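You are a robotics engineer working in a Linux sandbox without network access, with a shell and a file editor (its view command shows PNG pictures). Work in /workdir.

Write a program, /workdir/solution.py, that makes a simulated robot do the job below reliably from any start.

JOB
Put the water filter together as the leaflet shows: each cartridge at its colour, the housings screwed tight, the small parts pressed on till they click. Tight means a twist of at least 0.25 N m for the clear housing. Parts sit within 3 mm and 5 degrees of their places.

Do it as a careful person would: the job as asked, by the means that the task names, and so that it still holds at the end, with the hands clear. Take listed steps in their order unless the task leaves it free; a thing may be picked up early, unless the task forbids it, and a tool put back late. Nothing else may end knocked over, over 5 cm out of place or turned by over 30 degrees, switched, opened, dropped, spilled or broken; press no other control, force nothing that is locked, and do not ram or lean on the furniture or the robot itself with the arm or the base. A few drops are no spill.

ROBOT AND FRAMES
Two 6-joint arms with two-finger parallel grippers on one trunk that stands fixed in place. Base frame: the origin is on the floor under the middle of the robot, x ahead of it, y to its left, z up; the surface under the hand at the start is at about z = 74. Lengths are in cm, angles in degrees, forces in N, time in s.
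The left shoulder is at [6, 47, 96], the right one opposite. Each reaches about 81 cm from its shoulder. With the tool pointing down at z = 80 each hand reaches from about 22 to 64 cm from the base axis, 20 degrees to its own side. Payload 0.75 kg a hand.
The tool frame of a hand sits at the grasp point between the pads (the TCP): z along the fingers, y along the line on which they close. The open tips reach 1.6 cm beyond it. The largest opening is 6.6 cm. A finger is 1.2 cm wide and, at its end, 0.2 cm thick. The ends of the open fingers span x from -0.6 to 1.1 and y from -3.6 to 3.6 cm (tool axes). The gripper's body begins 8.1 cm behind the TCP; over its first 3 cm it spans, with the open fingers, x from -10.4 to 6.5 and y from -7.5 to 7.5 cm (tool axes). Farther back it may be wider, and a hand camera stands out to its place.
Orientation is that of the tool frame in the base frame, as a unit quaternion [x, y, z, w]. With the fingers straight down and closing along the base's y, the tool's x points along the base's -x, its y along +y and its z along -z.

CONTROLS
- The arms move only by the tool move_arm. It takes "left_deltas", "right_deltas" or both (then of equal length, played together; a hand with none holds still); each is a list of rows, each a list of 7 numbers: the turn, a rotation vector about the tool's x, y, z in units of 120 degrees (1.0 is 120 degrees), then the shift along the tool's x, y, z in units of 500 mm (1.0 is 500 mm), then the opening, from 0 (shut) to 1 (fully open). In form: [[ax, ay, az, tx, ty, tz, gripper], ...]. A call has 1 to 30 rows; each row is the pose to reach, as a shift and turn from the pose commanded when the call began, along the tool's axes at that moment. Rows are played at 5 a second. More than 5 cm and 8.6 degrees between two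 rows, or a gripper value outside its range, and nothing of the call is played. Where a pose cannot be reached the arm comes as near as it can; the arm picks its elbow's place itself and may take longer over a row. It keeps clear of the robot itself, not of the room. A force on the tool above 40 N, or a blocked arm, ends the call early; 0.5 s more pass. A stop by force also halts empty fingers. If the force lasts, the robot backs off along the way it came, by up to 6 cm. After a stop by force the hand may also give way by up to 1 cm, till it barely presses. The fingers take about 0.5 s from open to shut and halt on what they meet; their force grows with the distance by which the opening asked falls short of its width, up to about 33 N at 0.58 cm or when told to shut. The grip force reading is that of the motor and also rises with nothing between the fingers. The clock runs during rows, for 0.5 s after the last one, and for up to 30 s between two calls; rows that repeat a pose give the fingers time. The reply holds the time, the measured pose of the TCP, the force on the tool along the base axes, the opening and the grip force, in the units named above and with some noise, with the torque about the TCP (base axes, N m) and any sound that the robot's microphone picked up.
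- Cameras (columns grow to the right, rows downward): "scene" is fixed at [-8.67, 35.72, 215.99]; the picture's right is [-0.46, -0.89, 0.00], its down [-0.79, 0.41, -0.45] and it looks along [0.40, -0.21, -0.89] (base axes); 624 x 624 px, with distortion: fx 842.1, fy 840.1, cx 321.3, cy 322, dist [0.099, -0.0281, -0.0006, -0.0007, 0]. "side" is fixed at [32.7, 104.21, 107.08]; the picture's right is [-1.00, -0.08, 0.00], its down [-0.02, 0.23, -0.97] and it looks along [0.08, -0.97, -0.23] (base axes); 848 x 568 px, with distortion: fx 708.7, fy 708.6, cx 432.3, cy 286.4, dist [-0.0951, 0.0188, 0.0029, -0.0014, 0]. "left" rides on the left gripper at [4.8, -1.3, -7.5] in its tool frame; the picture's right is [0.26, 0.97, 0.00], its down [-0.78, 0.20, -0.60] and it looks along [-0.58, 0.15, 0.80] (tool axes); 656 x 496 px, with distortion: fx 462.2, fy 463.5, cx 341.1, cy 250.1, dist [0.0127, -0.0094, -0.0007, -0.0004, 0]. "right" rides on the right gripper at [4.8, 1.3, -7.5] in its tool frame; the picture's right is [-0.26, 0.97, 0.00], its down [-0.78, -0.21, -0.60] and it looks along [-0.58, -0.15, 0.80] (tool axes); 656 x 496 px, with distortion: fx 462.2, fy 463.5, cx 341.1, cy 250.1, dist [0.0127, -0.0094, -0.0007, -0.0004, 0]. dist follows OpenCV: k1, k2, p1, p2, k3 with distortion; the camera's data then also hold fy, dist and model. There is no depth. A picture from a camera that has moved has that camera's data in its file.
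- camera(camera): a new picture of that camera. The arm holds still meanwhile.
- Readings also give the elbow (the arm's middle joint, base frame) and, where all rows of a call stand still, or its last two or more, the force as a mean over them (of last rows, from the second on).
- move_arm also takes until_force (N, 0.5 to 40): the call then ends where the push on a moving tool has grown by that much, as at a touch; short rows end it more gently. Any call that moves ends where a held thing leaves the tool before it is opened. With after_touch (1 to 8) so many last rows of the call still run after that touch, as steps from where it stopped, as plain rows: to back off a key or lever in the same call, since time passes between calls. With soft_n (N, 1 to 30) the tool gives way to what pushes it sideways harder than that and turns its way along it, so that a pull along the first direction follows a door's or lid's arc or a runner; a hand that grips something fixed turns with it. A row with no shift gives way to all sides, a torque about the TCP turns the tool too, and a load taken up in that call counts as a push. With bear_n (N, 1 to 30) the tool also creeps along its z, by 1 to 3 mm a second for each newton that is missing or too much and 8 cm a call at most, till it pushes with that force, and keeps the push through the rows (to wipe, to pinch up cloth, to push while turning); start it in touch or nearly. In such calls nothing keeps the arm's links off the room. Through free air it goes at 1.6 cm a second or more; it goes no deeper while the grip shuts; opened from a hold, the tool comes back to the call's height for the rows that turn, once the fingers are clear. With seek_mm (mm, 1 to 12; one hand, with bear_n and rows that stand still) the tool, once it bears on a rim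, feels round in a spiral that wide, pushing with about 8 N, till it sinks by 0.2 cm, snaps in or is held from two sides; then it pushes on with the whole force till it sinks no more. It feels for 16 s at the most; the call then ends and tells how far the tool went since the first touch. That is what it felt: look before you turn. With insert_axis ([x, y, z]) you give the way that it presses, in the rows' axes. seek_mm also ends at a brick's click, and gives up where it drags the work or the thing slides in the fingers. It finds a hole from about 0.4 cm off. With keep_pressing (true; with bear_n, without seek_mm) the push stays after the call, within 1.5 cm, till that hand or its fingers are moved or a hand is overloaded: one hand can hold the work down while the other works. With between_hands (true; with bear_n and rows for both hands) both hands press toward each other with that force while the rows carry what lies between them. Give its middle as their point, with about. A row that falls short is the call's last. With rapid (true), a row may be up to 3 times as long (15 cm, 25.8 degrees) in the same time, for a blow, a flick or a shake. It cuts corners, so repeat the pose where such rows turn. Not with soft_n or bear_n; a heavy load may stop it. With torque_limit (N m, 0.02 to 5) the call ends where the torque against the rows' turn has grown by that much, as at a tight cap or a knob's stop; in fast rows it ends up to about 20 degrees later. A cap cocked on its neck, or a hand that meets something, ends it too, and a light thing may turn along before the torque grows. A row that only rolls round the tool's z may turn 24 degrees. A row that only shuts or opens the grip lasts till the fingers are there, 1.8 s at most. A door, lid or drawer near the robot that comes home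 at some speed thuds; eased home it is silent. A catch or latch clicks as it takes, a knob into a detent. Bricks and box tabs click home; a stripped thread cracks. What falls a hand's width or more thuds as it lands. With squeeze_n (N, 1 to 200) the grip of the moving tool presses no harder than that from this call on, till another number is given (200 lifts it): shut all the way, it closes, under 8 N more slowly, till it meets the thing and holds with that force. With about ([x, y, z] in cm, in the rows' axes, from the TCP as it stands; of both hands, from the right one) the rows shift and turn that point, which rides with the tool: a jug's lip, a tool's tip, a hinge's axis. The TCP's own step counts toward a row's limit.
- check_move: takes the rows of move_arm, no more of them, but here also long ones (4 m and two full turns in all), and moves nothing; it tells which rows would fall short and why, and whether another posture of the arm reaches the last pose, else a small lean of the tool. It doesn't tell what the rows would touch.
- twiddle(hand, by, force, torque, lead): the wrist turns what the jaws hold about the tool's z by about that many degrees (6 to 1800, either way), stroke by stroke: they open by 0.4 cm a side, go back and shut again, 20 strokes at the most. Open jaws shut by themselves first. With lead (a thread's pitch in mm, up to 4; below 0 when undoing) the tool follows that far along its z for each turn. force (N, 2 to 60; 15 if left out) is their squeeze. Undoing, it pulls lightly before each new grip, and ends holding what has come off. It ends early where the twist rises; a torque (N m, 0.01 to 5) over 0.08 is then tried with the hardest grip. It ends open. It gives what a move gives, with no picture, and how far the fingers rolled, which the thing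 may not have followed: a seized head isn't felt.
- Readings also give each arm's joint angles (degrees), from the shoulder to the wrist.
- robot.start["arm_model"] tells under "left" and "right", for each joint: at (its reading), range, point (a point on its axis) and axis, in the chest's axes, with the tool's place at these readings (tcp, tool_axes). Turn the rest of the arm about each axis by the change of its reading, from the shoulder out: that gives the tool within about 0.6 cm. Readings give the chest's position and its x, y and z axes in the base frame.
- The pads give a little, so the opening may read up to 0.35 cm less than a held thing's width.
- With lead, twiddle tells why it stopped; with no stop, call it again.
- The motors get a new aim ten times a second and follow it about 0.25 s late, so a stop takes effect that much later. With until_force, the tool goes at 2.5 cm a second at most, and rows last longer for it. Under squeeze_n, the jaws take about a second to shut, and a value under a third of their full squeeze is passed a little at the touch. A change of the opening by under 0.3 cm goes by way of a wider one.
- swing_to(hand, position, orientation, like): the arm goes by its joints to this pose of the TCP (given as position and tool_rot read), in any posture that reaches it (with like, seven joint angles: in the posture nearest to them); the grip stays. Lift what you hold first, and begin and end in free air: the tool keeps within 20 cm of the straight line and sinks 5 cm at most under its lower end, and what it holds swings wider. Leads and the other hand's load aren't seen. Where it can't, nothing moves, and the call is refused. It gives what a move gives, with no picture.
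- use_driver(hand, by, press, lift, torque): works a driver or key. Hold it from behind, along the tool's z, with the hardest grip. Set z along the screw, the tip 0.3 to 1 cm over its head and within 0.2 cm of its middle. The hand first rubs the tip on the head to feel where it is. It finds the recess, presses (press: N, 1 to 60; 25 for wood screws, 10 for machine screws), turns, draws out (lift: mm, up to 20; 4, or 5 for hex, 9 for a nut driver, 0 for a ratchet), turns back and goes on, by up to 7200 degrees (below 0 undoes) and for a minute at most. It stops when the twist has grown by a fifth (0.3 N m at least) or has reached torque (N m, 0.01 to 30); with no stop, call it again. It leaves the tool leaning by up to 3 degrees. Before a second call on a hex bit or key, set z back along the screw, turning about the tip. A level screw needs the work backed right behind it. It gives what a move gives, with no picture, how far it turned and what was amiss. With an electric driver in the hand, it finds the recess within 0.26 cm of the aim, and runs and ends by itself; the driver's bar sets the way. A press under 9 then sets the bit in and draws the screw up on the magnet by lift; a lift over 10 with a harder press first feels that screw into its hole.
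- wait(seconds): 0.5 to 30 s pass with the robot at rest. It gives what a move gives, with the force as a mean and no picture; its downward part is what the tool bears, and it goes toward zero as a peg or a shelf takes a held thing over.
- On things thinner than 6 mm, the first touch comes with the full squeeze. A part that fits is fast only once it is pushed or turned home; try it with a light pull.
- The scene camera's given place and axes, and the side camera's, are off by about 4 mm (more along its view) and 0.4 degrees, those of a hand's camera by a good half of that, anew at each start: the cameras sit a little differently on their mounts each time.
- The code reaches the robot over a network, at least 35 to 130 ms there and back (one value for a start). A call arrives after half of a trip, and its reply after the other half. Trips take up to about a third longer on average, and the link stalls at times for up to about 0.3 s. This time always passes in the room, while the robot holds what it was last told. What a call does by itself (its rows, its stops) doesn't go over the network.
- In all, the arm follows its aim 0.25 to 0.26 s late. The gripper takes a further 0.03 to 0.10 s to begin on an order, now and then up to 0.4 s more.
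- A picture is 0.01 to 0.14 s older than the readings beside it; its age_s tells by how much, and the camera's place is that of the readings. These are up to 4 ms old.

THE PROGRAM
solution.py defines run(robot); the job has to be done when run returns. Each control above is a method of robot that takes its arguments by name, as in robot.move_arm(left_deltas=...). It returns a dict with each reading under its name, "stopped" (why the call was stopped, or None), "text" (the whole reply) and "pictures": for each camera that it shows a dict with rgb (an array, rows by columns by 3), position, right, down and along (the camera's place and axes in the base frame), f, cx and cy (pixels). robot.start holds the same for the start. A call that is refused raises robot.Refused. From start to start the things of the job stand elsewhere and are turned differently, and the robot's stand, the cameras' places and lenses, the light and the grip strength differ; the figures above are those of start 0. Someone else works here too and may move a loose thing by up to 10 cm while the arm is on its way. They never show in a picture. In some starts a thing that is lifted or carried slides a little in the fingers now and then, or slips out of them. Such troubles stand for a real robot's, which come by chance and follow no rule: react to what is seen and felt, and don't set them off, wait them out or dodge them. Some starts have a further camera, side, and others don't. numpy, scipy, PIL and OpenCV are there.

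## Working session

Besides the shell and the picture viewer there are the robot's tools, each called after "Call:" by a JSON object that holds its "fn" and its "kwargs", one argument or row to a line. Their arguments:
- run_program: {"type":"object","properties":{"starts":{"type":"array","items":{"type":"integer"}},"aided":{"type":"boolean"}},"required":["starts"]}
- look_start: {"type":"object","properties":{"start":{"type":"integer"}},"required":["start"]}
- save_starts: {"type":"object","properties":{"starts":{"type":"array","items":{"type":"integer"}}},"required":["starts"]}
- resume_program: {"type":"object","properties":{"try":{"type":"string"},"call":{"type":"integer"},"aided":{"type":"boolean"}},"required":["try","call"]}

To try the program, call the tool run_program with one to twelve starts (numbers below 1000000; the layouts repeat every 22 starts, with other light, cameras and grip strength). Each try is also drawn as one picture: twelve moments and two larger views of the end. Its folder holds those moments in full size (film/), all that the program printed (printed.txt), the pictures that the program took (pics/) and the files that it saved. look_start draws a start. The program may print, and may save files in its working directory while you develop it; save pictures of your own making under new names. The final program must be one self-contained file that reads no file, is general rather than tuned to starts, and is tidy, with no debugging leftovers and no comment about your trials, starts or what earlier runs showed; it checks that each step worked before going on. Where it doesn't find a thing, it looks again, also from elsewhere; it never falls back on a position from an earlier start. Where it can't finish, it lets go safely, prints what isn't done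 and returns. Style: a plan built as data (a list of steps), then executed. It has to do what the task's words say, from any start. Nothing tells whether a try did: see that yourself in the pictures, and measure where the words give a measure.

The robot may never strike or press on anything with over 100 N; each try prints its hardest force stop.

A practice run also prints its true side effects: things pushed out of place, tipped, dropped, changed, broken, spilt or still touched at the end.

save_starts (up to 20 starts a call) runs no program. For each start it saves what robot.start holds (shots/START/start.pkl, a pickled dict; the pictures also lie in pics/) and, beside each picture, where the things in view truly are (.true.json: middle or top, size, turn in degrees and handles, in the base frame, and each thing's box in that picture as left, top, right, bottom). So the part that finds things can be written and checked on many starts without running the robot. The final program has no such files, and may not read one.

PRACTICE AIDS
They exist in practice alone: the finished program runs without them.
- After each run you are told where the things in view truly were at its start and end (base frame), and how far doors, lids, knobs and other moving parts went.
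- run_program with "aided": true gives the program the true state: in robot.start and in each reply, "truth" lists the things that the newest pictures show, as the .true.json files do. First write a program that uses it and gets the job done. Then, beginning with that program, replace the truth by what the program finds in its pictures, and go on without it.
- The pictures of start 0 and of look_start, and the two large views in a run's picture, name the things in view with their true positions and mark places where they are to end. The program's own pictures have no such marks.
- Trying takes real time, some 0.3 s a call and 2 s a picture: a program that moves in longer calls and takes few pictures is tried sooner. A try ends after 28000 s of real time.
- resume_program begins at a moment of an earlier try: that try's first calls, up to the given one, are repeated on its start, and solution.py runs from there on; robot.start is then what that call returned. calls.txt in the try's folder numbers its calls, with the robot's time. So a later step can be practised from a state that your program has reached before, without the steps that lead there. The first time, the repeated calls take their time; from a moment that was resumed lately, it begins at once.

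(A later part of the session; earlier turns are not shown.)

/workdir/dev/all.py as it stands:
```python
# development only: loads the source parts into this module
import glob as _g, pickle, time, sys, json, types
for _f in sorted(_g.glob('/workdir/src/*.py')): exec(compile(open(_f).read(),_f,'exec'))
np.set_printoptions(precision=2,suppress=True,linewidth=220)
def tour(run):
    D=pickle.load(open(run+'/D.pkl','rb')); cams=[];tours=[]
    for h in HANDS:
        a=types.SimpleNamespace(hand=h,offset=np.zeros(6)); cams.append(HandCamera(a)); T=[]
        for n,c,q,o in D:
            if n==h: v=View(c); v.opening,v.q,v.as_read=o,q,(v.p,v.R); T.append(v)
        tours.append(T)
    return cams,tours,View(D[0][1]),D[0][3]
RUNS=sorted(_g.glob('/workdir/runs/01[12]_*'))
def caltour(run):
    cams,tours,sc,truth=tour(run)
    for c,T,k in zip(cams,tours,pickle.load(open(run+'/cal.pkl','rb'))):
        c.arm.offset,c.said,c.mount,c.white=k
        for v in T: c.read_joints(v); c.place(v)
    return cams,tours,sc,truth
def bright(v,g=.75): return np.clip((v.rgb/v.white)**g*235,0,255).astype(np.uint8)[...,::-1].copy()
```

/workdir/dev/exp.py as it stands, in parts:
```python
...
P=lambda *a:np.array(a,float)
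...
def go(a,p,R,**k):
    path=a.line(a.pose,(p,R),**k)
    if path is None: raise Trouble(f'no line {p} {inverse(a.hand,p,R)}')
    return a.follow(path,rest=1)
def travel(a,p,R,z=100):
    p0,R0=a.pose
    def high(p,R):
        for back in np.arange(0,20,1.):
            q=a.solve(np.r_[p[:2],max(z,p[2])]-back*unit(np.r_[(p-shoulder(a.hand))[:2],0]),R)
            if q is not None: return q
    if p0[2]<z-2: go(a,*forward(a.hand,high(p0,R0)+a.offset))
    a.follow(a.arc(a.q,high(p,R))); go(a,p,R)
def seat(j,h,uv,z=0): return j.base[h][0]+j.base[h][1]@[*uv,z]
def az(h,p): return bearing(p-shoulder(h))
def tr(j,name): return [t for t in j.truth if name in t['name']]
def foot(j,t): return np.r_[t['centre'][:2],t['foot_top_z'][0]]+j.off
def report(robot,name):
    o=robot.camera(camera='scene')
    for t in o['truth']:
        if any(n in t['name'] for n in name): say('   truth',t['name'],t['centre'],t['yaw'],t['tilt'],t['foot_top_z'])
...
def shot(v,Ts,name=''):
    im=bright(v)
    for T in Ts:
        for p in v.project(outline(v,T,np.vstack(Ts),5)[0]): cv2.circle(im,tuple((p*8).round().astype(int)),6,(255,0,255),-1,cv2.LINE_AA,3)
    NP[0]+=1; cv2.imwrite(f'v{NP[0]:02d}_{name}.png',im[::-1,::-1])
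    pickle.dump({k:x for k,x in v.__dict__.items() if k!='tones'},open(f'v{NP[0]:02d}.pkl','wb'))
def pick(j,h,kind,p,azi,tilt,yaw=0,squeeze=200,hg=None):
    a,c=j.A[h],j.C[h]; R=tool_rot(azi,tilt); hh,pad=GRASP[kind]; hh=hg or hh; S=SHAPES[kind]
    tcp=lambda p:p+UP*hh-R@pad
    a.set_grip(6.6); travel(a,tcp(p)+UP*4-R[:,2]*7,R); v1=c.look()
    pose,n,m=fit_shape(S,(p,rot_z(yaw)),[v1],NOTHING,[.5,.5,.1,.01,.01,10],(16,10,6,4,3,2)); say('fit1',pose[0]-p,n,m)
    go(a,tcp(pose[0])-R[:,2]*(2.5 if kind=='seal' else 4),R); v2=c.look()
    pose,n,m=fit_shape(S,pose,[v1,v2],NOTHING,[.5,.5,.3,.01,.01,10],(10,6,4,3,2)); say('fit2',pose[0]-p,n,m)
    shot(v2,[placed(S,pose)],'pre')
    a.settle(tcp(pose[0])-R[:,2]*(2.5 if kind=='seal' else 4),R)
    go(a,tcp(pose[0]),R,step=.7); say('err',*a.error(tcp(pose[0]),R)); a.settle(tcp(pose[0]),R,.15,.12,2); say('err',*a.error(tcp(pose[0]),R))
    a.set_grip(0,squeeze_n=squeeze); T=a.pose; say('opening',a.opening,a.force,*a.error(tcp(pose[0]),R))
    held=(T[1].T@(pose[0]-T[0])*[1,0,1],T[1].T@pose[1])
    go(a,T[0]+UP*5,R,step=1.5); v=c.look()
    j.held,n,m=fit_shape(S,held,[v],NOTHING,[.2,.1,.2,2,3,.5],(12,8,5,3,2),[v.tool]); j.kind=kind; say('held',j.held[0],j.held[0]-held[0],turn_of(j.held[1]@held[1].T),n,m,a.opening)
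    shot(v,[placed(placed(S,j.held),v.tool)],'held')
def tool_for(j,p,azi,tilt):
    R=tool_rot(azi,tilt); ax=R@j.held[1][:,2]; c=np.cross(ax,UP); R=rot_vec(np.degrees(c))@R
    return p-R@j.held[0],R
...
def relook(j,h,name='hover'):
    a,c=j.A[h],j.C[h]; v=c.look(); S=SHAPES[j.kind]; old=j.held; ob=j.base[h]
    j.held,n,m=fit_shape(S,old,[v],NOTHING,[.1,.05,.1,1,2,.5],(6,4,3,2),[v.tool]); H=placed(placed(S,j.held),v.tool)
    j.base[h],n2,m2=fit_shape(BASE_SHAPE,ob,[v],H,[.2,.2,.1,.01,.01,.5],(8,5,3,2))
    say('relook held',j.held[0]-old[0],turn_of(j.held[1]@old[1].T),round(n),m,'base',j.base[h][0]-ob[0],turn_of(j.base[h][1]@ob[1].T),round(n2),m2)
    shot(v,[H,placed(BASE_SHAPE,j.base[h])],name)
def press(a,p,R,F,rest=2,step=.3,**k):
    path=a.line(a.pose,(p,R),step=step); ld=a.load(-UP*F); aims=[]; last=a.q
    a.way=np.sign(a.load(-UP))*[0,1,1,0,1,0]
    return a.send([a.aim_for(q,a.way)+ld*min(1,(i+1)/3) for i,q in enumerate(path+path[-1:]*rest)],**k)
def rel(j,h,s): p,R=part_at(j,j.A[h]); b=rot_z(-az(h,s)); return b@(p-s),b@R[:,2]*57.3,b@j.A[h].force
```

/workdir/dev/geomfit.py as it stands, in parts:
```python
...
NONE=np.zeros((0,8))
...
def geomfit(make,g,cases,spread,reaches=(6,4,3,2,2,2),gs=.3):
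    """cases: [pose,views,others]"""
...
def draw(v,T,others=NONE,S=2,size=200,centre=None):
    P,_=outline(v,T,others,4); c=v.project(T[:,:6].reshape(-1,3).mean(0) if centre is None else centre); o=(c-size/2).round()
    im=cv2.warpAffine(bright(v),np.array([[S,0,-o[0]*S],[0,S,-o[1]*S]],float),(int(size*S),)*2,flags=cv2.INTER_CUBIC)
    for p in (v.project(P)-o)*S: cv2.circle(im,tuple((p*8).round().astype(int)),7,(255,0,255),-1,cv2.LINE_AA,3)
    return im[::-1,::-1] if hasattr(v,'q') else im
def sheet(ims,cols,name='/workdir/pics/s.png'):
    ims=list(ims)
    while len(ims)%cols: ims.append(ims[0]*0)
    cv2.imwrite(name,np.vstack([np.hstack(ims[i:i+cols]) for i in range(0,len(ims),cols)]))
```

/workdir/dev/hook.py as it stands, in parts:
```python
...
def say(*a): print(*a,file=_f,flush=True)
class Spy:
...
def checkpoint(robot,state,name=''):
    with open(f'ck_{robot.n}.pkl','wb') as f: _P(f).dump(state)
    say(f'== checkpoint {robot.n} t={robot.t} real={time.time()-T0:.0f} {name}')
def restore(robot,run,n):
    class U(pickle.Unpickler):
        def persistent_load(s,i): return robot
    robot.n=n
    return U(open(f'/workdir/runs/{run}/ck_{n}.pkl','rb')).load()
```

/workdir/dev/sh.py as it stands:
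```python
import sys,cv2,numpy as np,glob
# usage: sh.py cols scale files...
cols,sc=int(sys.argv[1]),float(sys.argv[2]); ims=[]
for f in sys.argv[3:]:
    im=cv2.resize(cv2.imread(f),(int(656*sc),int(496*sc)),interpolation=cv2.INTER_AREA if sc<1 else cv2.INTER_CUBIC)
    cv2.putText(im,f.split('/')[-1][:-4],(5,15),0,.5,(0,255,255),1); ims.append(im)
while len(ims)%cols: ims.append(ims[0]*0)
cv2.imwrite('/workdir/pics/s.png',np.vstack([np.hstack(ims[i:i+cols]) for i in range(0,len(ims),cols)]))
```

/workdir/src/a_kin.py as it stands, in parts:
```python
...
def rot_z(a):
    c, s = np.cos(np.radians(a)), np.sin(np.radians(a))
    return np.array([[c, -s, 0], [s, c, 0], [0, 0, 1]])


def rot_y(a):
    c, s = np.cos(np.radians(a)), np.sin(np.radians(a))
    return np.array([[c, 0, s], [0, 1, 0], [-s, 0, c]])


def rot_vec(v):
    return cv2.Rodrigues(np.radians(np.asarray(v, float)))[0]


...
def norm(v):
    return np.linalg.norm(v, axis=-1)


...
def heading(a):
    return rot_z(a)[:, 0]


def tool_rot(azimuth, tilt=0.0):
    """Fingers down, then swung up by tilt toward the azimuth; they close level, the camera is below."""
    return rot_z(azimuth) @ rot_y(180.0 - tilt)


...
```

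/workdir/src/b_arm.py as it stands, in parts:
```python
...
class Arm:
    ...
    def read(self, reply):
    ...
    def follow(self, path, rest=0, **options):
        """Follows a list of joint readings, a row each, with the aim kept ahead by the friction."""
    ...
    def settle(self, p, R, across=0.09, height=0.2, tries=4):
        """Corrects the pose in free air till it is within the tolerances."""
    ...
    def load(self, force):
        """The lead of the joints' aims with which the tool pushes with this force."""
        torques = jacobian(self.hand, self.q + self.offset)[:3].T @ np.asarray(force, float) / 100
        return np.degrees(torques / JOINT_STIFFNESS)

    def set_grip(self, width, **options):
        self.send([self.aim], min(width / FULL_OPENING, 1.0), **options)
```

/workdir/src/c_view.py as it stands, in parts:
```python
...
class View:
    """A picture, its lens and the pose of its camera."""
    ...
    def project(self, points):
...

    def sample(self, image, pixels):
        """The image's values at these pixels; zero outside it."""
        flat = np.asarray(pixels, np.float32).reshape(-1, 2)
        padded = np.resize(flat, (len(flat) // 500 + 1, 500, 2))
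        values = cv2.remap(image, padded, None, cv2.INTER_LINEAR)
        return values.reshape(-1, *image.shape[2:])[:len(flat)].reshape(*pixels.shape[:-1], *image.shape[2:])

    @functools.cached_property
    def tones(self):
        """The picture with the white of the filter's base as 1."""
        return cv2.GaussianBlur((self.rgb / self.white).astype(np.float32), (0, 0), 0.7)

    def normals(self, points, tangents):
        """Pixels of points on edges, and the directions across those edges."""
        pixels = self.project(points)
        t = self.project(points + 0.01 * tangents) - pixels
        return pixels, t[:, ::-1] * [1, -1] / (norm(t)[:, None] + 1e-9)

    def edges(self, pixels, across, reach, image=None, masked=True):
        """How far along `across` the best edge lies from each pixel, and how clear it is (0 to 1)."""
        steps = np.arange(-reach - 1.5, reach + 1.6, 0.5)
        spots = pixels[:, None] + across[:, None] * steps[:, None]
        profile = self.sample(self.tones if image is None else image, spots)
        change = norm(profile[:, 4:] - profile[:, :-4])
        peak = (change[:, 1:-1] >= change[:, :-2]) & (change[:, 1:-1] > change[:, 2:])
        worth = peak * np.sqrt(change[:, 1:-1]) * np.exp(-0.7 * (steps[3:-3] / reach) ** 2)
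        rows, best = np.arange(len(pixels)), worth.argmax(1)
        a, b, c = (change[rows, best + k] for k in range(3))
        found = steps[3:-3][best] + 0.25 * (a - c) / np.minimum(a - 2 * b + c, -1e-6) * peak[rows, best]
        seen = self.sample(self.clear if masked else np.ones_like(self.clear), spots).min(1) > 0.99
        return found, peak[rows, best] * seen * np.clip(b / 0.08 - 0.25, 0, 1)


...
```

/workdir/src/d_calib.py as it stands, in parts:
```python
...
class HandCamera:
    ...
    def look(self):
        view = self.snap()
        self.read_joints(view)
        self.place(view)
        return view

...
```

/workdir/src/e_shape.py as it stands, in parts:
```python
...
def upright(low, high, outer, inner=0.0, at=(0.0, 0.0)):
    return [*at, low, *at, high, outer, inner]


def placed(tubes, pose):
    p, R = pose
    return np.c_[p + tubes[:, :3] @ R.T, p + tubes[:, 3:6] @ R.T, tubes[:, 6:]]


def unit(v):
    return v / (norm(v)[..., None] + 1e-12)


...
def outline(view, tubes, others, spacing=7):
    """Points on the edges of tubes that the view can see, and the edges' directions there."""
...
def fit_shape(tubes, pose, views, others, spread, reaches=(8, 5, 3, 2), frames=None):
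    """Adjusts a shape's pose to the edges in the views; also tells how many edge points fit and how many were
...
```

View /workdir/pics/s.png

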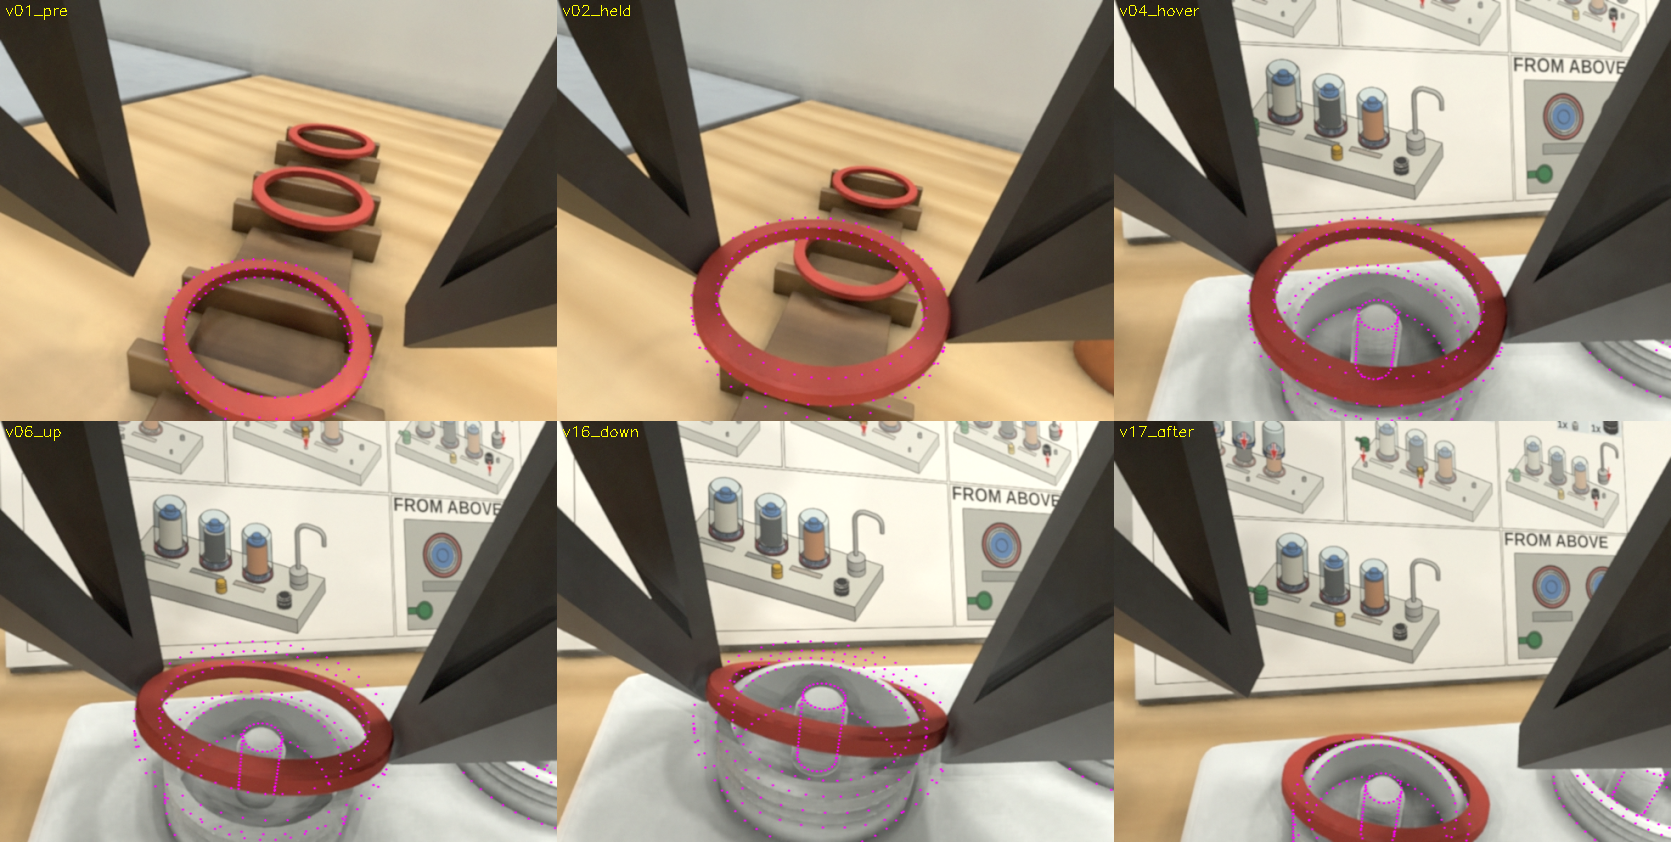

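```bash
cd /workdir/dev; cat >> geomfit.py <<'E'
def loadv(run,n):
    v=View.__new__(View); v.__dict__.update(pickle.load(open(f'/workdir/runs/{run}/v{n:02d}.pkl','rb'))); return v
E
cat > t.py <<'E'
from geomfit import *
cases=[]
for n,ang in ((2,-25),(4,-25),(6,-25),(10,-25)):
    v=loadv('015_start4',n); p,R=v.tool; best=None
    for a in range(-30,31,3):
      for dx in (-.2,0,.2):
        for dz in (-.2,0,.2):
          pose=(p+R@[.55+dx,0,1.55+dz],R@rot_y(180+25+a))
          q,k,m=fit_shape(SHAPES['seal'],pose,[v],NONE,[.2,.2,.2,3,3,3],(6,3,2))
          if best is None or k>best[1]: best=(q,k,m,a)
    print(R.T@(best[0][0]-p),R.T@best[0][1][:,2],best[1:]); cases.append([best[0],[v],NONE])
make=lambda g:[upright(0,g[0],2.93,g[1])]
g,q=geomfit(make,[.38,2.41],cases,[.2,.2,.2,3,3,3]); print(g.round(3),q)
for c in cases: p,R=c[1][0].tool; print(R.T@(c[0][0]-p),R.T@c[0][1][:,2],c[1][0].opening)
sheet([draw(c[1][0],placed(np.array(make(g)),c[0]),size=400) for c in cases],2)
E
python3 t.py
```

```text
[ 0.45 -0.    1.53] [-0.42  0.03 -0.91] (np.float32(110.08342), 135, 0)
[ 0.45 -0.    1.54] [-0.42  0.03 -0.91] (np.float32(110.27195), 137, 0)
[0.47 0.   1.55] [-0.64  0.03 -0.77] (np.float32(108.817635), 133, 12)
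[ 0.32 -0.06  1.56] [-0.67  0.02 -0.74] (np.float32(70.910965), 124, 18)
[0.38 2.42] {'0ob': (73, 0.76), '0os': (10, 0.4), '0ot': (149, 0.52), '0ib': (109, 0.94), '0it': (192, 0.77)}
[0.44 0.   1.55] [-0.42  0.03 -0.91] 5.82
[ 0.44 -0.    1.55] [-0.42  0.03 -0.91] 5.82
[0.47 0.01 1.53] [-0.64  0.03 -0.76] 5.82
[ 0.31 -0.06  1.57] [-0.67  0.02 -0.74] 5.7
```

View /workdir/pics/s.png

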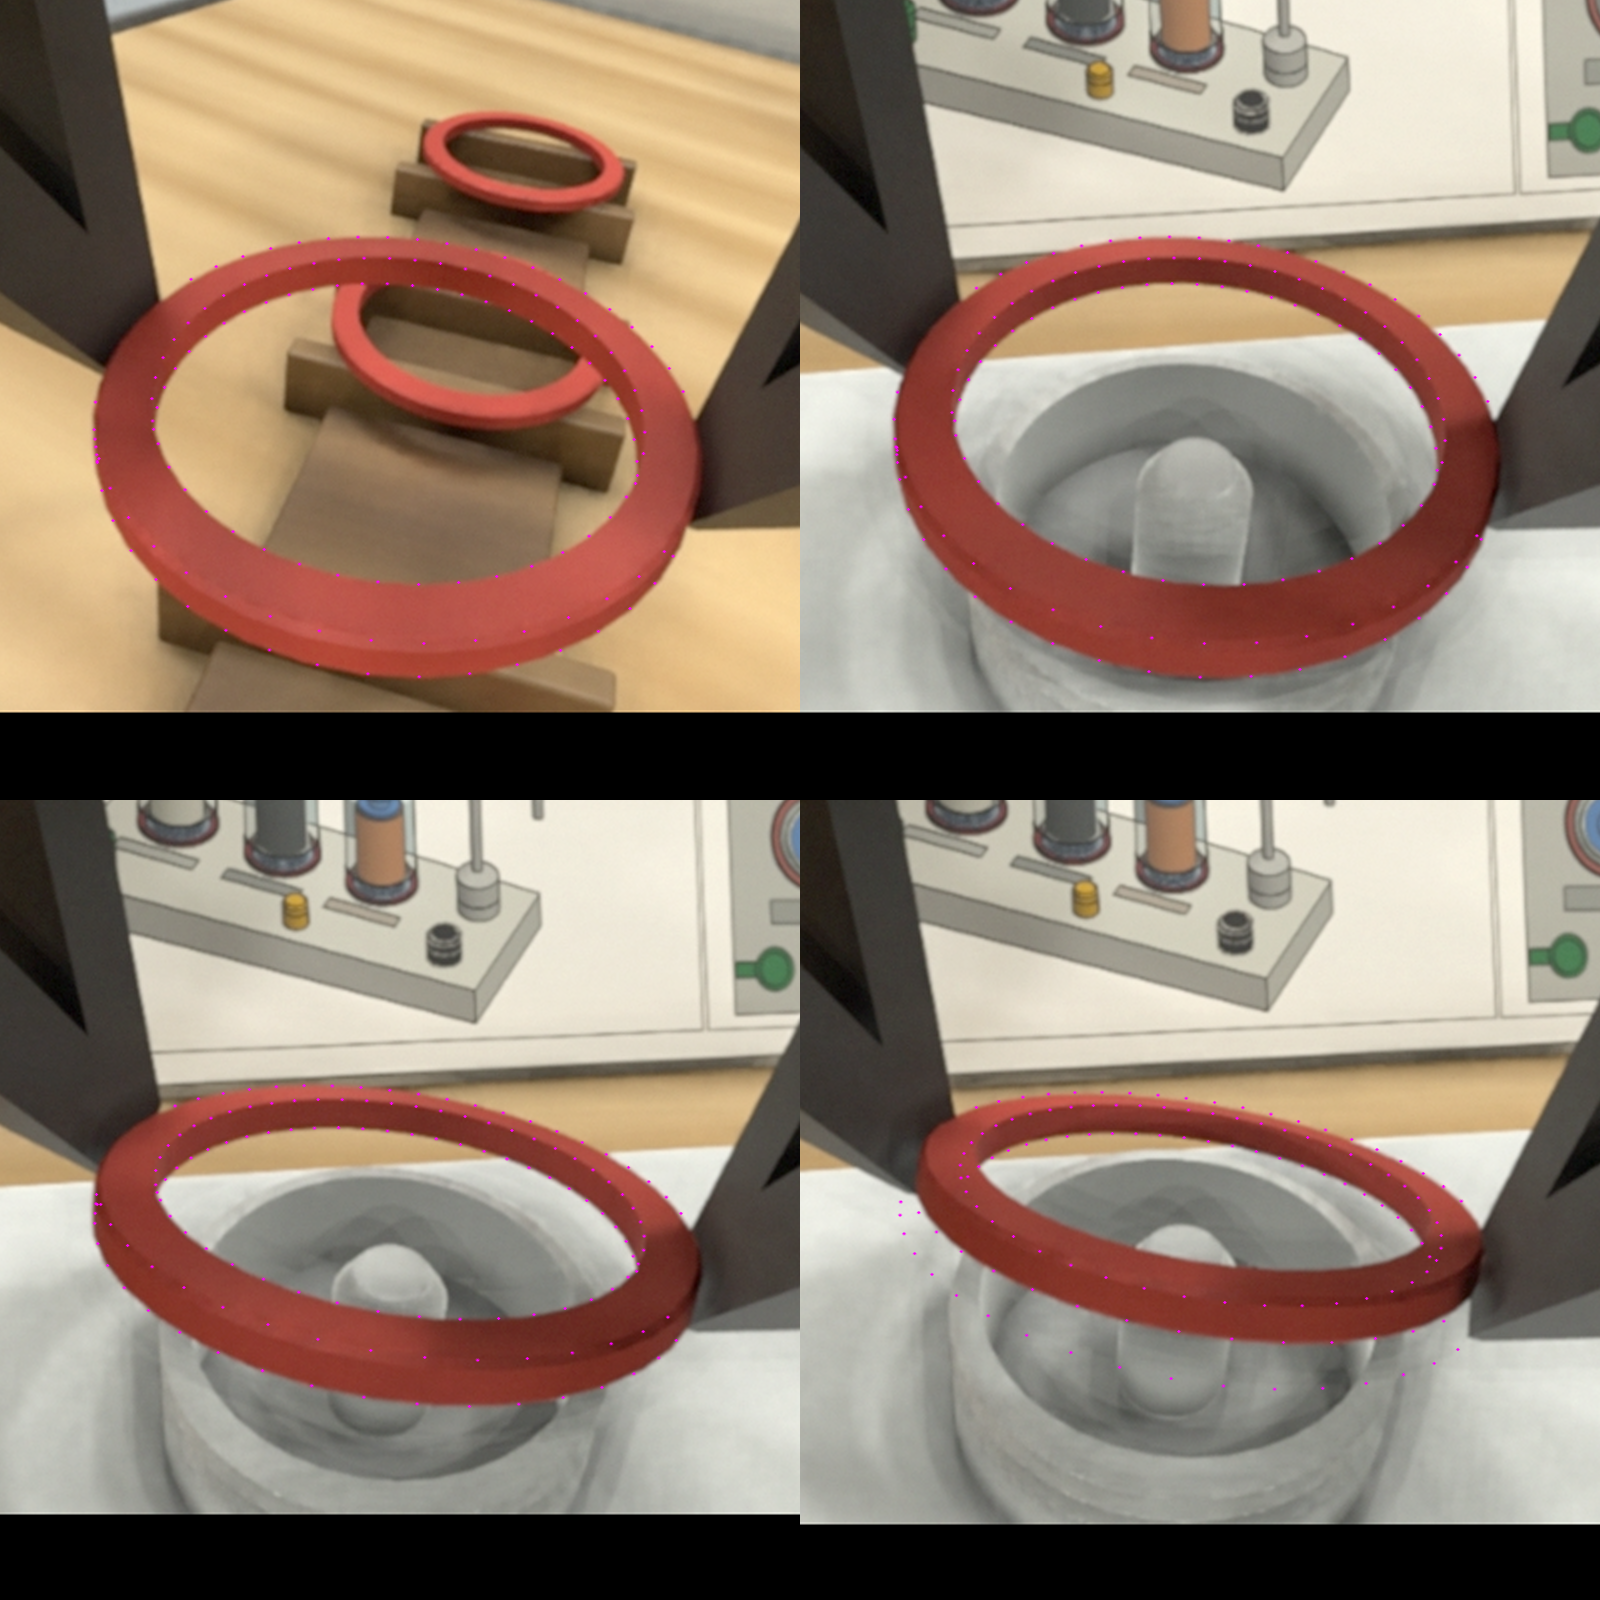

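```bash
cd /workdir; python3 - <<'E'
s=open('src/c_view.py').read()
s=s.replace('''    def normals(self, points, tangents):''','''    @functools.cached_property
    def hues(self):
        """For each pixel the logarithms of red to green, of blue to green and of the brightness."""
        r, g, b = np.log(self.tones + 0.02).transpose(2, 0, 1)
        return np.dstack([r - g, b - g, np.maximum(np.maximum(r, g), b)])

    @functools.cached_property
    def grain(self):
        """For each pixel how clear an edge runs through it, as a vector at twice the angle of its normal."""
        gx, gy = (cv2.Sobel(self.tones, cv2.CV_32F, k, 1 - k, scale=1 / 8) for k in (1, 0))
        xx, xy, yy = (gx * gx).sum(2), (gx * gy).sum(2), (gy * gy).sum(2)
        return np.dstack([xx - yy, 2 * xy]) * (self.clear / (xx + yy + 0.015 ** 2))[..., None]

    def likeness(self, colour, pixels=None):
        """How much like a colour (its hues from and to) the pixels are, from 0 to 1."""
        hues = self.hues if pixels is None else self.sample(self.hues, pixels)
        beyond = np.maximum(np.maximum(colour[0] - hues, hues - colour[1]), 0) / [0.05, 0.06, 0.2]
        return np.exp(-0.5 * (beyond ** 2).sum(-1)).astype(np.float32)

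    def normals(self, points, tangents):''')
open('src/c_view.py','w').write(s)
s=open('src/e_shape.py').read()
s+='''

def grid(*ranges):
    """All combinations of values, for ranges given as (half their width, step)."""
    return np.array(list(itertools.product(*[np.arange(-int(half / step), int(half / step) + 1) * step
                                             for half, step in ranges])))


def edge_scores(view, tubes, others, shifts, blur):
    """How well the edges of the tubes lie on edges of the picture, for each of many shifts."""
    points, tangents = outline(view, tubes, others, 4 + blur)
    if len(points) < 5:
        return np.zeros(len(shifts))
    across = view.normals(points, tangents)[1]
    doubled = np.c_[across[:, 0] ** 2 - across[:, 1] ** 2, 2 * across[:, 0] * across[:, 1]]
    pixels = view.project(points + shifts[:, None])
    low = np.clip(pixels.min((0, 1)).astype(int) - 12, 0, view.size - 2)
    high = np.clip(pixels.max((0, 1)).astype(int) + 12, low + 2, view.size)
    grain = cv2.GaussianBlur(view.grain[low[1]:high[1], low[0]:high[0]], (0, 0), blur)
    return (view.sample(grain, pixels - low) * doubled).sum((1, 2)) / (len(points) + 5)
'''
open('src/e_shape.py','w').write(s)
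E
cat >> dev/exp.py <<'E'
def fit_held(kind,held,pad,v,others=NOTHING,wide=24,slide=.45):
    S=SHAPES[kind]; p,R=v.tool; found=[]
    axis=held[1][:,2]; G=grid((slide,.15),(.3,.15)); shifts=G[:,:1]*axis+G[:,1:]*np.cross([0,1,0],axis)
    for a in np.arange(-wide,wide+1,3):
        pose=(pad+rot_y(a)@(held[0]-pad),rot_y(a)@held[1])
        sc=edge_scores(v,placed(placed(S,pose),v.tool),others,shifts@R.T,2.5); k=sc.argmax(); found.append((sc[k],(pose[0]+shifts[k],pose[1])))
    found.sort(key=lambda f:-f[0])
    fits=[fit_shape(S,f[1],[v],others,[.15,.1,.15,2,2,2],(6,4,3,2),[v.tool]) for f in found[:3]]
    return max(fits,key=lambda f:f[1]/(f[2]+5))
E
cd dev; cat > t.py <<'E'
import os; os.chdir('/tmp')
from exp import *
from geomfit import loadv
ims=[]
for n in (2,4,5,6,10,16):
    v=loadv('015_start4',n); t=time.time()
    h,a,b=fit_held('seal',(P(.6,0,1.55),rot_y(205)),P(.5,0,1.4),v,wide=36); print(h[0],h[1][:,2],a,b,time.time()-t)
    ims.append(draw(v,placed(placed(SHAPES['seal'],h),v.tool),size=400,S=1.3))
sheet(ims,3)
E
python3 t.py
```

```text
[ 0.45 -0.    1.54] [-0.42  0.03 -0.91] 110.597855 135 0.09306931495666504
[ 0.45 -0.    1.54] [-0.42  0.03 -0.91] 110.27954 137 0.09016537666320801
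[ 0.46 -0.    1.53] [-0.47  0.03 -0.88] 108.62924 136 0.08855462074279785
[0.48 0.   1.53] [-0.64  0.03 -0.76] 108.64544 133 0.08775711059570312
[0.21 0.04 1.45] [-0.72  0.01 -0.7 ] 54.80223 123 0.08620214462280273
[ 0.07 -0.    1.72] [-0.74  0.02 -0.67] 68.27523 122 0.08453631401062012
```

```bash
cd /workdir; python3 - <<'E'
s=open('dev/exp.py').read()
s=s.replace("j.held,n,m=fit_shape(S,held,[v],NOTHING,[.2,.1,.2,2,3,.5],(12,8,5,3,2),[v.tool]); j.kind=kind;","j.pad=P(*pad); j.held,n,m=fit_held(kind,held,j.pad,v,wide=9); j.kind=kind;")
s=s.replace("j.held,n,m=fit_shape(S,old,[v],NOTHING,[.1,.05,.1,1,2,.5],(6,4,3,2),[v.tool]);","j.held,n,m=fit_held(j.kind,old,j.pad,v,placed(BASE_SHAPE,ob));")
s=s.replace('''def tool_for(j,p,azi,tilt):
    R=tool_rot(azi,tilt); ax=R@j.held[1][:,2]; c=np.cross(ax,UP); R=rot_vec(np.degrees(c))@R''','''def tool_for(j,p,azi,tilt,lean=0):
    R=tool_rot(azi,tilt); ax=R@j.held[1][:,2]; c=np.cross(ax,rot_z(azi)@rot_y(lean)@UP); R=rot_vec(np.degrees(np.arcsin(norm(c)))*unit(c))@R''')
open('dev/exp.py','w').write(s)
E
cat > solution.py <<'E'
import sys; sys.path.insert(0,'/workdir/dev')
from exp import *
def run(robot):
    robot=Spy(robot); j=restore(robot,'013_start4',37); h='left'; a=j.A[h]
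    t=tr(j,'seal')[0]; pick(j,h,'seal',foot(j,t),16,25,squeeze=200)
    s=lambda z:seat(j,h,SOCKETS[0],z); A=az(h,s(0))
    travel(a,*tool_for(j,s(4),A,25),z=92); relook(j,h)
    go(a,*tool_for(j,s(2),A,25)); relook(j,h); checkpoint(robot,j,'seal hover')
    for off in ((0,0),(0,0),(0,0),(.1,0),(-.1,0),(0,.1),(0,-.1),(0,.2),(0,-.2),(.2,0),(-.2,0)):
        o=rot_z(A)@[*off,0]
        go(a,*tool_for(j,s(2)+o,A,25),step=.5); a.settle(*tool_for(j,s(2)+o,A,25),.05,.15); r0=rel(j,h,s(0))
        go(a,*tool_for(j,s(.7)+o,A,25),step=.25); say(off,r0[0],'->',*rel(j,h,s(0)),a.opening)
        go(a,*tool_for(j,s(2.2)+o,A,25),step=.5); relook(j,h,'up')
E
```

```text
(no output)
```

Call:
{"fn": "resume_program", "kwargs": {
  "try": "013_start4",
  "call": 37
}}

```text
start 4: the program crashed; ended at 82 s after 31 calls; force stops 0; side effects: filter seal0 is still touched; picture: runs/016_start4/film.png
truly, at the start (base frame, cm): filter base middle [56.7, 8.8, 76.7], turned -90.0 degrees; red seal middle [53.1, 44.0, 75.8], turned 106.0 degrees; sediment cartridge middle [35.6, 40.6, 77.9], turned -68.0 degrees; blue end cap middle [28.2, 1.9, 75.1], turned 3.0 degrees; red seal middle [61.8, 46.5, 75.8], turned 106.0 degrees; carbon cartridge middle [37.8, 28.4, 77.9], turned 161.0 degrees; blue end cap middle [50.3, 32.9, 75.1], turned 22.0 degrees; red seal middle [70.4, 48.9, 75.8], turned 106.0 degrees; mineral cartridge middle [64.2, 33.9, 77.9], turned 169.0 degrees; blue end cap middle [36.4, 15.0, 75.1], turned -70.0 degrees; clear housing middle [46.6, -18.9, 78.8], turned -73.0 degrees; clear housing middle [44.6, -4.4, 78.8], turned -93.0 degrees; clear housing middle [66.9, -18.9, 78.8], turned 70.0 degrees; swan neck spout middle [34.0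, -13.9, 81.8], turned -127.0 degrees; flow knob middle [31.7, -30.9, 75.2], turned -169.0 degrees; green inlet elbow middle [58.3, -21.7, 75.5], turned 41.0 degrees
truly, at the end (base frame, cm): filter base middle [56.7, 8.8, 76.7], turned -90.0 degrees; red seal middle [59.4, 20.7, 79.7], turned 63.0 degrees; sediment cartridge middle [35.6, 40.6, 77.9], turned -68.0 degrees; blue end cap middle [28.2, 1.9, 75.1], turned 3.0 degrees; red seal middle [61.8, 46.5, 75.8], turned 106.0 degrees; carbon cartridge middle [37.8, 28.4, 77.9], turned 161.0 degrees; blue end cap middle [50.3, 32.9, 75.1], turned 22.0 degrees; red seal middle [70.4, 48.9, 75.8], turned 106.0 degrees; mineral cartridge middle [64.2, 33.9, 77.9], turned 169.0 degrees; blue end cap middle [36.4, 15.0, 75.1], turned -70.0 degrees; clear housing middle [46.6, -18.9, 78.8], turned -73.0 degrees; clear housing middle [44.6, -4.4, 78.8], turned -93.0 degrees; clear housing middle [66.9, -18.9, 78.8], turned 70.0 degrees; swan neck spout middle [34.0, -13.9, 81.8], turned -127.0 degrees; flow knob middle [31.7, -30.9, 75.2], turned -169.0 degrees; green inlet elbow middle [58.3, -21.7, 75.5], turned 41.0 degrees
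Traceback (most recent call last):
  File "solution.py", line 11, in run
    go(a,*tool_for(j,s(2)+o,A,25),step=.5); a.settle(*tool_for(j,s(2)+o,A,25),.05,.15); r0=rel(j,h,s(0))
    ~~^^^^^^^^^^^^^^^^^^^^^^^^^^^^^^^^^^^^
  File "/workdir/dev/exp.py", line 36, in go
    if path is None: raise Trouble(f'no line {p} {inverse(a.hand,p,R)}')
                     ^^^^^^^^^^^^^^^^^^^^^^^^^^^^^^^^^^^^^^^^^^^^^^^^^^^
all.Trouble: no line [58.43 21.02 81.1 ] [ -26.15   38.42  103.46 -178.02   18.24  177.92]
```

```bash
cd /workdir/runs/; d=$(ls | tail -1); echo $d; cat $d/log.txt; cat $d/printed.txt | tail
```

```text
016_start4
fit1 [-0.02  0.12 -0.01] 52.71302 56
fit2 [ 0.01  0.11 -0.04] 172.44154 199
err [ 0.02 -0.05 -0.02] [-0.01 -0.22 -0.17]
err [ 0.02 -0.05 -0.02] [-0.01 -0.22 -0.17]
opening 5.81 [-2.9  0.4  2.8] [-0.1  -0.06 -0.05] [ 0.25 -0.02  0.15]
held [0.53 0.   1.58] [-0.12  0.    0.06] [ 0.04 -0.07 -0.02] 113.4139 138 5.81
relook held [-0. -0.  0.] [-0.01 -0.08  0.  ] 108 139 base [-0.14  0.08  0.03] [ 0.   -0.   -0.66] 81 155
relook held [0. 0. 0.] [ 0.02 -0.03 -0.01] 112 139 base [ 0.03 -0.   -0.01] [ 0.    0.   -0.05] 69 156
== checkpoint 56 t=68.7 real=33 seal hover
(0, 0) [ 0.   -0.05  2.01] -> [-0.06 -0.01  0.66] [ 0.32 -0.06 57.3 ] [-2.32  0.41  1.9 ] 5.81
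relook held [0.   0.   0.02] [-0.12 10.7   0.06] 109 135 base [-0.07  0.06  0.07] [ 0.   -0.    0.25] 65 159
(0, 0) [0.   0.05 2.02] -> [ 0.01 -0.01  0.67] [ 0.14 -0.25 57.3 ] [-2.51 -0.8   1.8 ] 5.81
relook held [-0.05  0.01  0.12] [-0.13 20.94  0.14] 78 107 base [ 0.07 -0.04 -0.07] [-0.    0.    0.19] 69 169
  File "<frozen runpy>", line 88, in _run_code
  File "solution.py", line 11, in run
    go(a,*tool_for(j,s(2)+o,A,25),step=.5); a.settle(*tool_for(j,s(2)+o,A,25),.05,.15); r0=rel(j,h,s(0))
    ~~^^^^^^^^^^^^^^^^^^^^^^^^^^^^^^^^^^^^
  File "/workdir/dev/exp.py", line 36, in go
    if path is None: raise Trouble(f'no line {p} {inverse(a.hand,p,R)}')
                     ^^^^^^^^^^^^^^^^^^^^^^^^^^^^^^^^^^^^^^^^^^^^^^^^^^^
all.Trouble: no line [58.43 21.02 81.1 ] [ -26.15   38.42  103.46 -178.02   18.24  177.92]
```

```bash
cd /workdir; cat > solution.py <<'E'
import sys; sys.path.insert(0,'/workdir/dev')
from exp import *
def run(robot):
    robot=Spy(robot); j=restore(robot,'016_start4',56); h='left'; a=j.A[h]
    s=lambda z:seat(j,h,SOCKETS[0],z); A=az(h,s(0)); d=heading(A)
    def at(x,z,lean): return tool_for(j,s(z)+d*x,A,25,lean)
    go(a,*at(.3,2.2,7),step=.5); a.settle(*at(.3,2.2,7),.05,.15); say(*rel(j,h,s(0)))
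    for x,z,l in ((.3,1.5,7),(.1,1.25,7),(-.08,1.0,7),(0,.6,4),(0,.25,0)):
        go(a,*at(x,z,l),step=.2); relook(j,h,'in'); say(x,z,l,*rel(j,h,s(0)))
    a.set_grip(6.6); go(a,a.pose[0]+UP*4-d*3,a.pose[1]); shot(j.C[h].look(),[placed(BASE_SHAPE,j.base[h])],'after')
    report(robot,['seal','base']); checkpoint(robot,j,'seal 1')
    t=tr(j,'sediment')[0]; pick(j,h,'cartridge',foot(j,t),0,25)
    travel(a,*tool_for(j,s(4),A,25),z=98); relook(j,h)
    go(a,*at(0,2.3,0),step=.5); a.settle(*at(0,2.3,0),.05,.15); relook(j,h); checkpoint(robot,j,'cart hover')
    for z in (1.5,1,.5,0,-.5):
        go(a,*at(0,z,0),step=.25); say(z,*rel(j,h,s(0)))
    relook(j,h)
    for F in (5,10,15):
        press(a,*at(0,0,0),F); say(F,*rel(j,h,s(0)))
    relook(j,h); a.follow([a.q]); a.set_grip(6.6); go(a,a.pose[0]+UP*4-d*3,a.pose[1]); shot(j.C[h].look(),[placed(BASE_SHAPE,j.base[h])],'after')
    report(robot,['seal','sedi','base']); checkpoint(robot,j,'cart 1')
E
```

```text
(no output)
```

Call:
{"fn": "resume_program", "kwargs": {
  "try": "016_start4",
  "call": 56,
  "aided": true
}}

```text
start 4: the program ran to its end; ended at 121 s after 54 calls; force stops 0; side effects: none; picture: runs/017_start4/film.png
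truly, at the start (base frame, cm): filter base middle [56.7, 8.8, 76.7], turned -90.0 degrees; red seal middle [53.1, 44.0, 75.8], turned 106.0 degrees; sediment cartridge middle [35.6, 40.6, 77.9], turned -68.0 degrees; blue end cap middle [28.2, 1.9, 75.1], turned 3.0 degrees; red seal middle [61.8, 46.5, 75.8], turned 106.0 degrees; carbon cartridge middle [37.8, 28.4, 77.9], turned 161.0 degrees; blue end cap middle [50.3, 32.9, 75.1], turned 22.0 degrees; red seal middle [70.4, 48.9, 75.8], turned 106.0 degrees; mineral cartridge middle [64.2, 33.9, 77.9], turned 169.0 degrees; blue end cap middle [36.4, 15.0, 75.1], turned -70.0 degrees; clear housing middle [46.6, -18.9, 78.8], turned -73.0 degrees; clear housing middle [44.6, -4.4, 78.8], turned -93.0 degrees; clear housing middle [66.9, -18.9, 78.8], turned 70.0 degrees; swan neck spout middle [34.0, -13.9, 81.8], turned -127.0 degrees; flow knob middle [31.7, -30.9, 75.2], turned -169.0 degrees; green inlet elbow middle [58.3, -21.7, 75.5], turned 41.0 degrees
truly, at the end (base frame, cm): filter base middle [56.7, 8.8, 76.7], turned -90.0 degrees; red seal middle [59.3, 20.8, 77.8], turned 53.0 degrees; sediment cartridge middle [59.3, 20.8, 81.5], turned -96.0 degrees; blue end cap middle [28.2, 1.9, 75.1], turned 3.0 degrees; red seal middle [61.8, 46.5, 75.8], turned 106.0 degrees; carbon cartridge middle [37.8, 28.4, 77.9], turned 161.0 degrees; blue end cap middle [50.3, 32.9, 75.1], turned 22.0 degrees; red seal middle [70.4, 48.9, 75.8], turned 106.0 degrees; mineral cartridge middle [64.2, 33.9, 77.9], turned 169.0 degrees; blue end cap middle [36.4, 15.0, 75.1], turned -70.0 degrees; clear housing middle [46.6, -18.9, 78.8], turned -73.0 degrees; clear housing middle [44.6, -4.4, 78.8], turned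 -93.0 degrees; clear housing middle [66.9, -18.9, 78.8], turned 70.0 degrees; swan neck spout middle [34.0, -13.9, 81.8], turned -127.0 degrees; flow knob middle [31.7, -30.9, 75.2], turned -169.0 degrees; green inlet elbow middle [58.3, -21.7, 75.5], turned 41.0 degrees
```

```bash
cd /workdir/runs/; d=$(ls | tail -1); echo $d; cat $d/log.txt; cat $d/printed.txt | tail; cd $d; python3 /workdir/dev/sh.py 4 .6 v*.png
```

```text
017_start4
[ 0.3  -0.03  2.22] [ 7.02  0.22 56.87] [-5.1   0.15  0.  ]
relook held [0.01 0.01 0.05] [ 0.2  -0.04 -0.09] 114 137 base [-0.13  0.04  0.18] [ 0.   -0.    0.18] 61 150
0.3 1.5 7 [0.42 0.03 1.25] [ 7.04  0.34 56.86] [-2.55 -0.48  0.8 ]
relook held [-0.    0.    0.01] [ 0.01 -0.07 -0.  ] 101 125 base [-0.03  0.01 -0.01] [-0. -0.  0.] 71 149
0.1 1.25 7 [ 0.19 -0.05  1.39] [ 6.59  0.12 56.92] [ 5.37  1.32 -1.5 ]
relook held [ 0. -0. -0.] [-0.04  0.12  0.02] 93 115 base [-0.02  0.01 -0.03] [-0.  0. -0.] 76 165
-0.08 1.0 7 [0.08 0.01 1.22] [ 6.76 -0.07 56.9 ] [4.16 0.84 0.4 ]
relook held [ 0.01  0.   -0.01] [-0.07  0.19  0.03] 53 73 base [ 0.01 -0.01  0.  ] [ 0.   -0.   -0.05] 88 188
0 0.6 4 [0.07 0.04 0.69] [ 3.9  -0.06 57.17] [ 5.9   0.03 -1.5 ]
relook held [ 0.04 -0.01  0.03] [ 0.53  1.82 -0.26] 48 69 base [-0.    0.01 -0.03] [ 0. -0. -0.] 74 184
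0 0.25 0 [0.04 0.01 0.29] [ 1.87  0.47 57.27] [ 5.37 -0.02 -2.2 ]
   truth filter base [56.7, 8.8, 76.7] -90.0 0 [74.0, 79.4]
   truth red seal [59.3, 20.8, 77.8] 53.0 0 [77.6, 78.0]
   truth red seal [61.8, 46.5, 75.8] 106.0 0 [75.6, 76.0]
   truth red seal [70.4, 48.9, 75.8] 106.0 0 [75.6, 76.0]
== checkpoint 72 t=80.8 real=60 seal 1
fit1 [-0.15  0.05 -0.01] 37.0 39
fit2 [-0.06  0.04 -0.15] 108.116905 126
err [0.05 0.01 0.13] [-0.03 -0.36  0.35]
err [-0.14  0.01  0.03] [0.02 0.22 0.05]
opening 3.76 [ 1.3 -1.   0.4] [-0.15  0.09 -0.  ] [0.   0.22 0.51]
held [ 2.98 -0.02  5.98] [-0.01 -0.02  0.01] [ 0.32  0.5  -0.16] 56.533028 75 3.76
relook held [-0.03  0.01  0.03] [ 0.   -0.13 -0.  ] 55 76 base [-0.16 -0.   -0.03] [-0.    0.    0.06] 9 20
relook held [ 0.04 -0.01 -0.03] [-0.01  0.3  -0.01] 57 75 base [ 0.01  0.01 -0.01] [ 0.  0. -0.] 16 69
== checkpoint 95 t=106.6 real=96 cart hover
1.5 [0.22 0.01 1.64] [-0.55 -0.02 57.3 ] [1.43 0.71 1.2 ]
1 [0.13 0.02 1.16] [-0.48 -0.02 57.3 ] [ 0.98 -0.4   1.4 ]
0.5 [0.24 0.09 0.82] [-0.61 -0.2  57.3 ] [0.36 0.4  0.9 ]
0 [ 0.18  0.05 -0.01] [-0.43  0.02 57.3 ] [-1.43  0.85  0.9 ]
-0.5 [ 0.24  0.05 -0.11] [-0.58  0.03 57.3 ] [1.34 0.22 3.4 ]
relook held [ 0.02  0.01 -0.01] [-0.1   0.46  0.05] 54 75 base [ 0.01  0.01 -0.01] [-0.    0.   -0.03] 36 120
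5 [ 0.2   0.04 -0.12] [-0.24  0.09 57.3 ] [ 7.51 -0.51  9.1 ]
10 [-0.03  0.04 -0.13] [ 0.31  0.15 57.3 ] [ 6.8  0.7 12.1]
15 [-0.04  0.04 -0.14] [ 0.33  0.14 57.3 ] [10.55 -0.12 16.7 ]
relook held [-0.3  -0.01  0.07] [ 0.2  -2.37 -0.09] 58 77 base [ 0.23 -0.06 -0.07] [-0.    0.   -0.08] 44 128
   truth filter base [56.7, 8.8, 76.7] -90.0 0 [74.0, 79.4]
   truth red seal [59.3, 20.8, 77.8] 53.0 0 [77.6, 78.0]
   truth sediment cartridge [59.3, 20.8, 81.5] -96.0 0 [77.6, 85.4]
   truth red seal [61.8, 46.5, 75.8] 106.0 0 [75.6, 76.0]
   truth red seal [70.4, 48.9, 75.8] 106.0 0 [75.6, 76.0]
== checkpoint 110 t=121.0 real=122 cart 1
```

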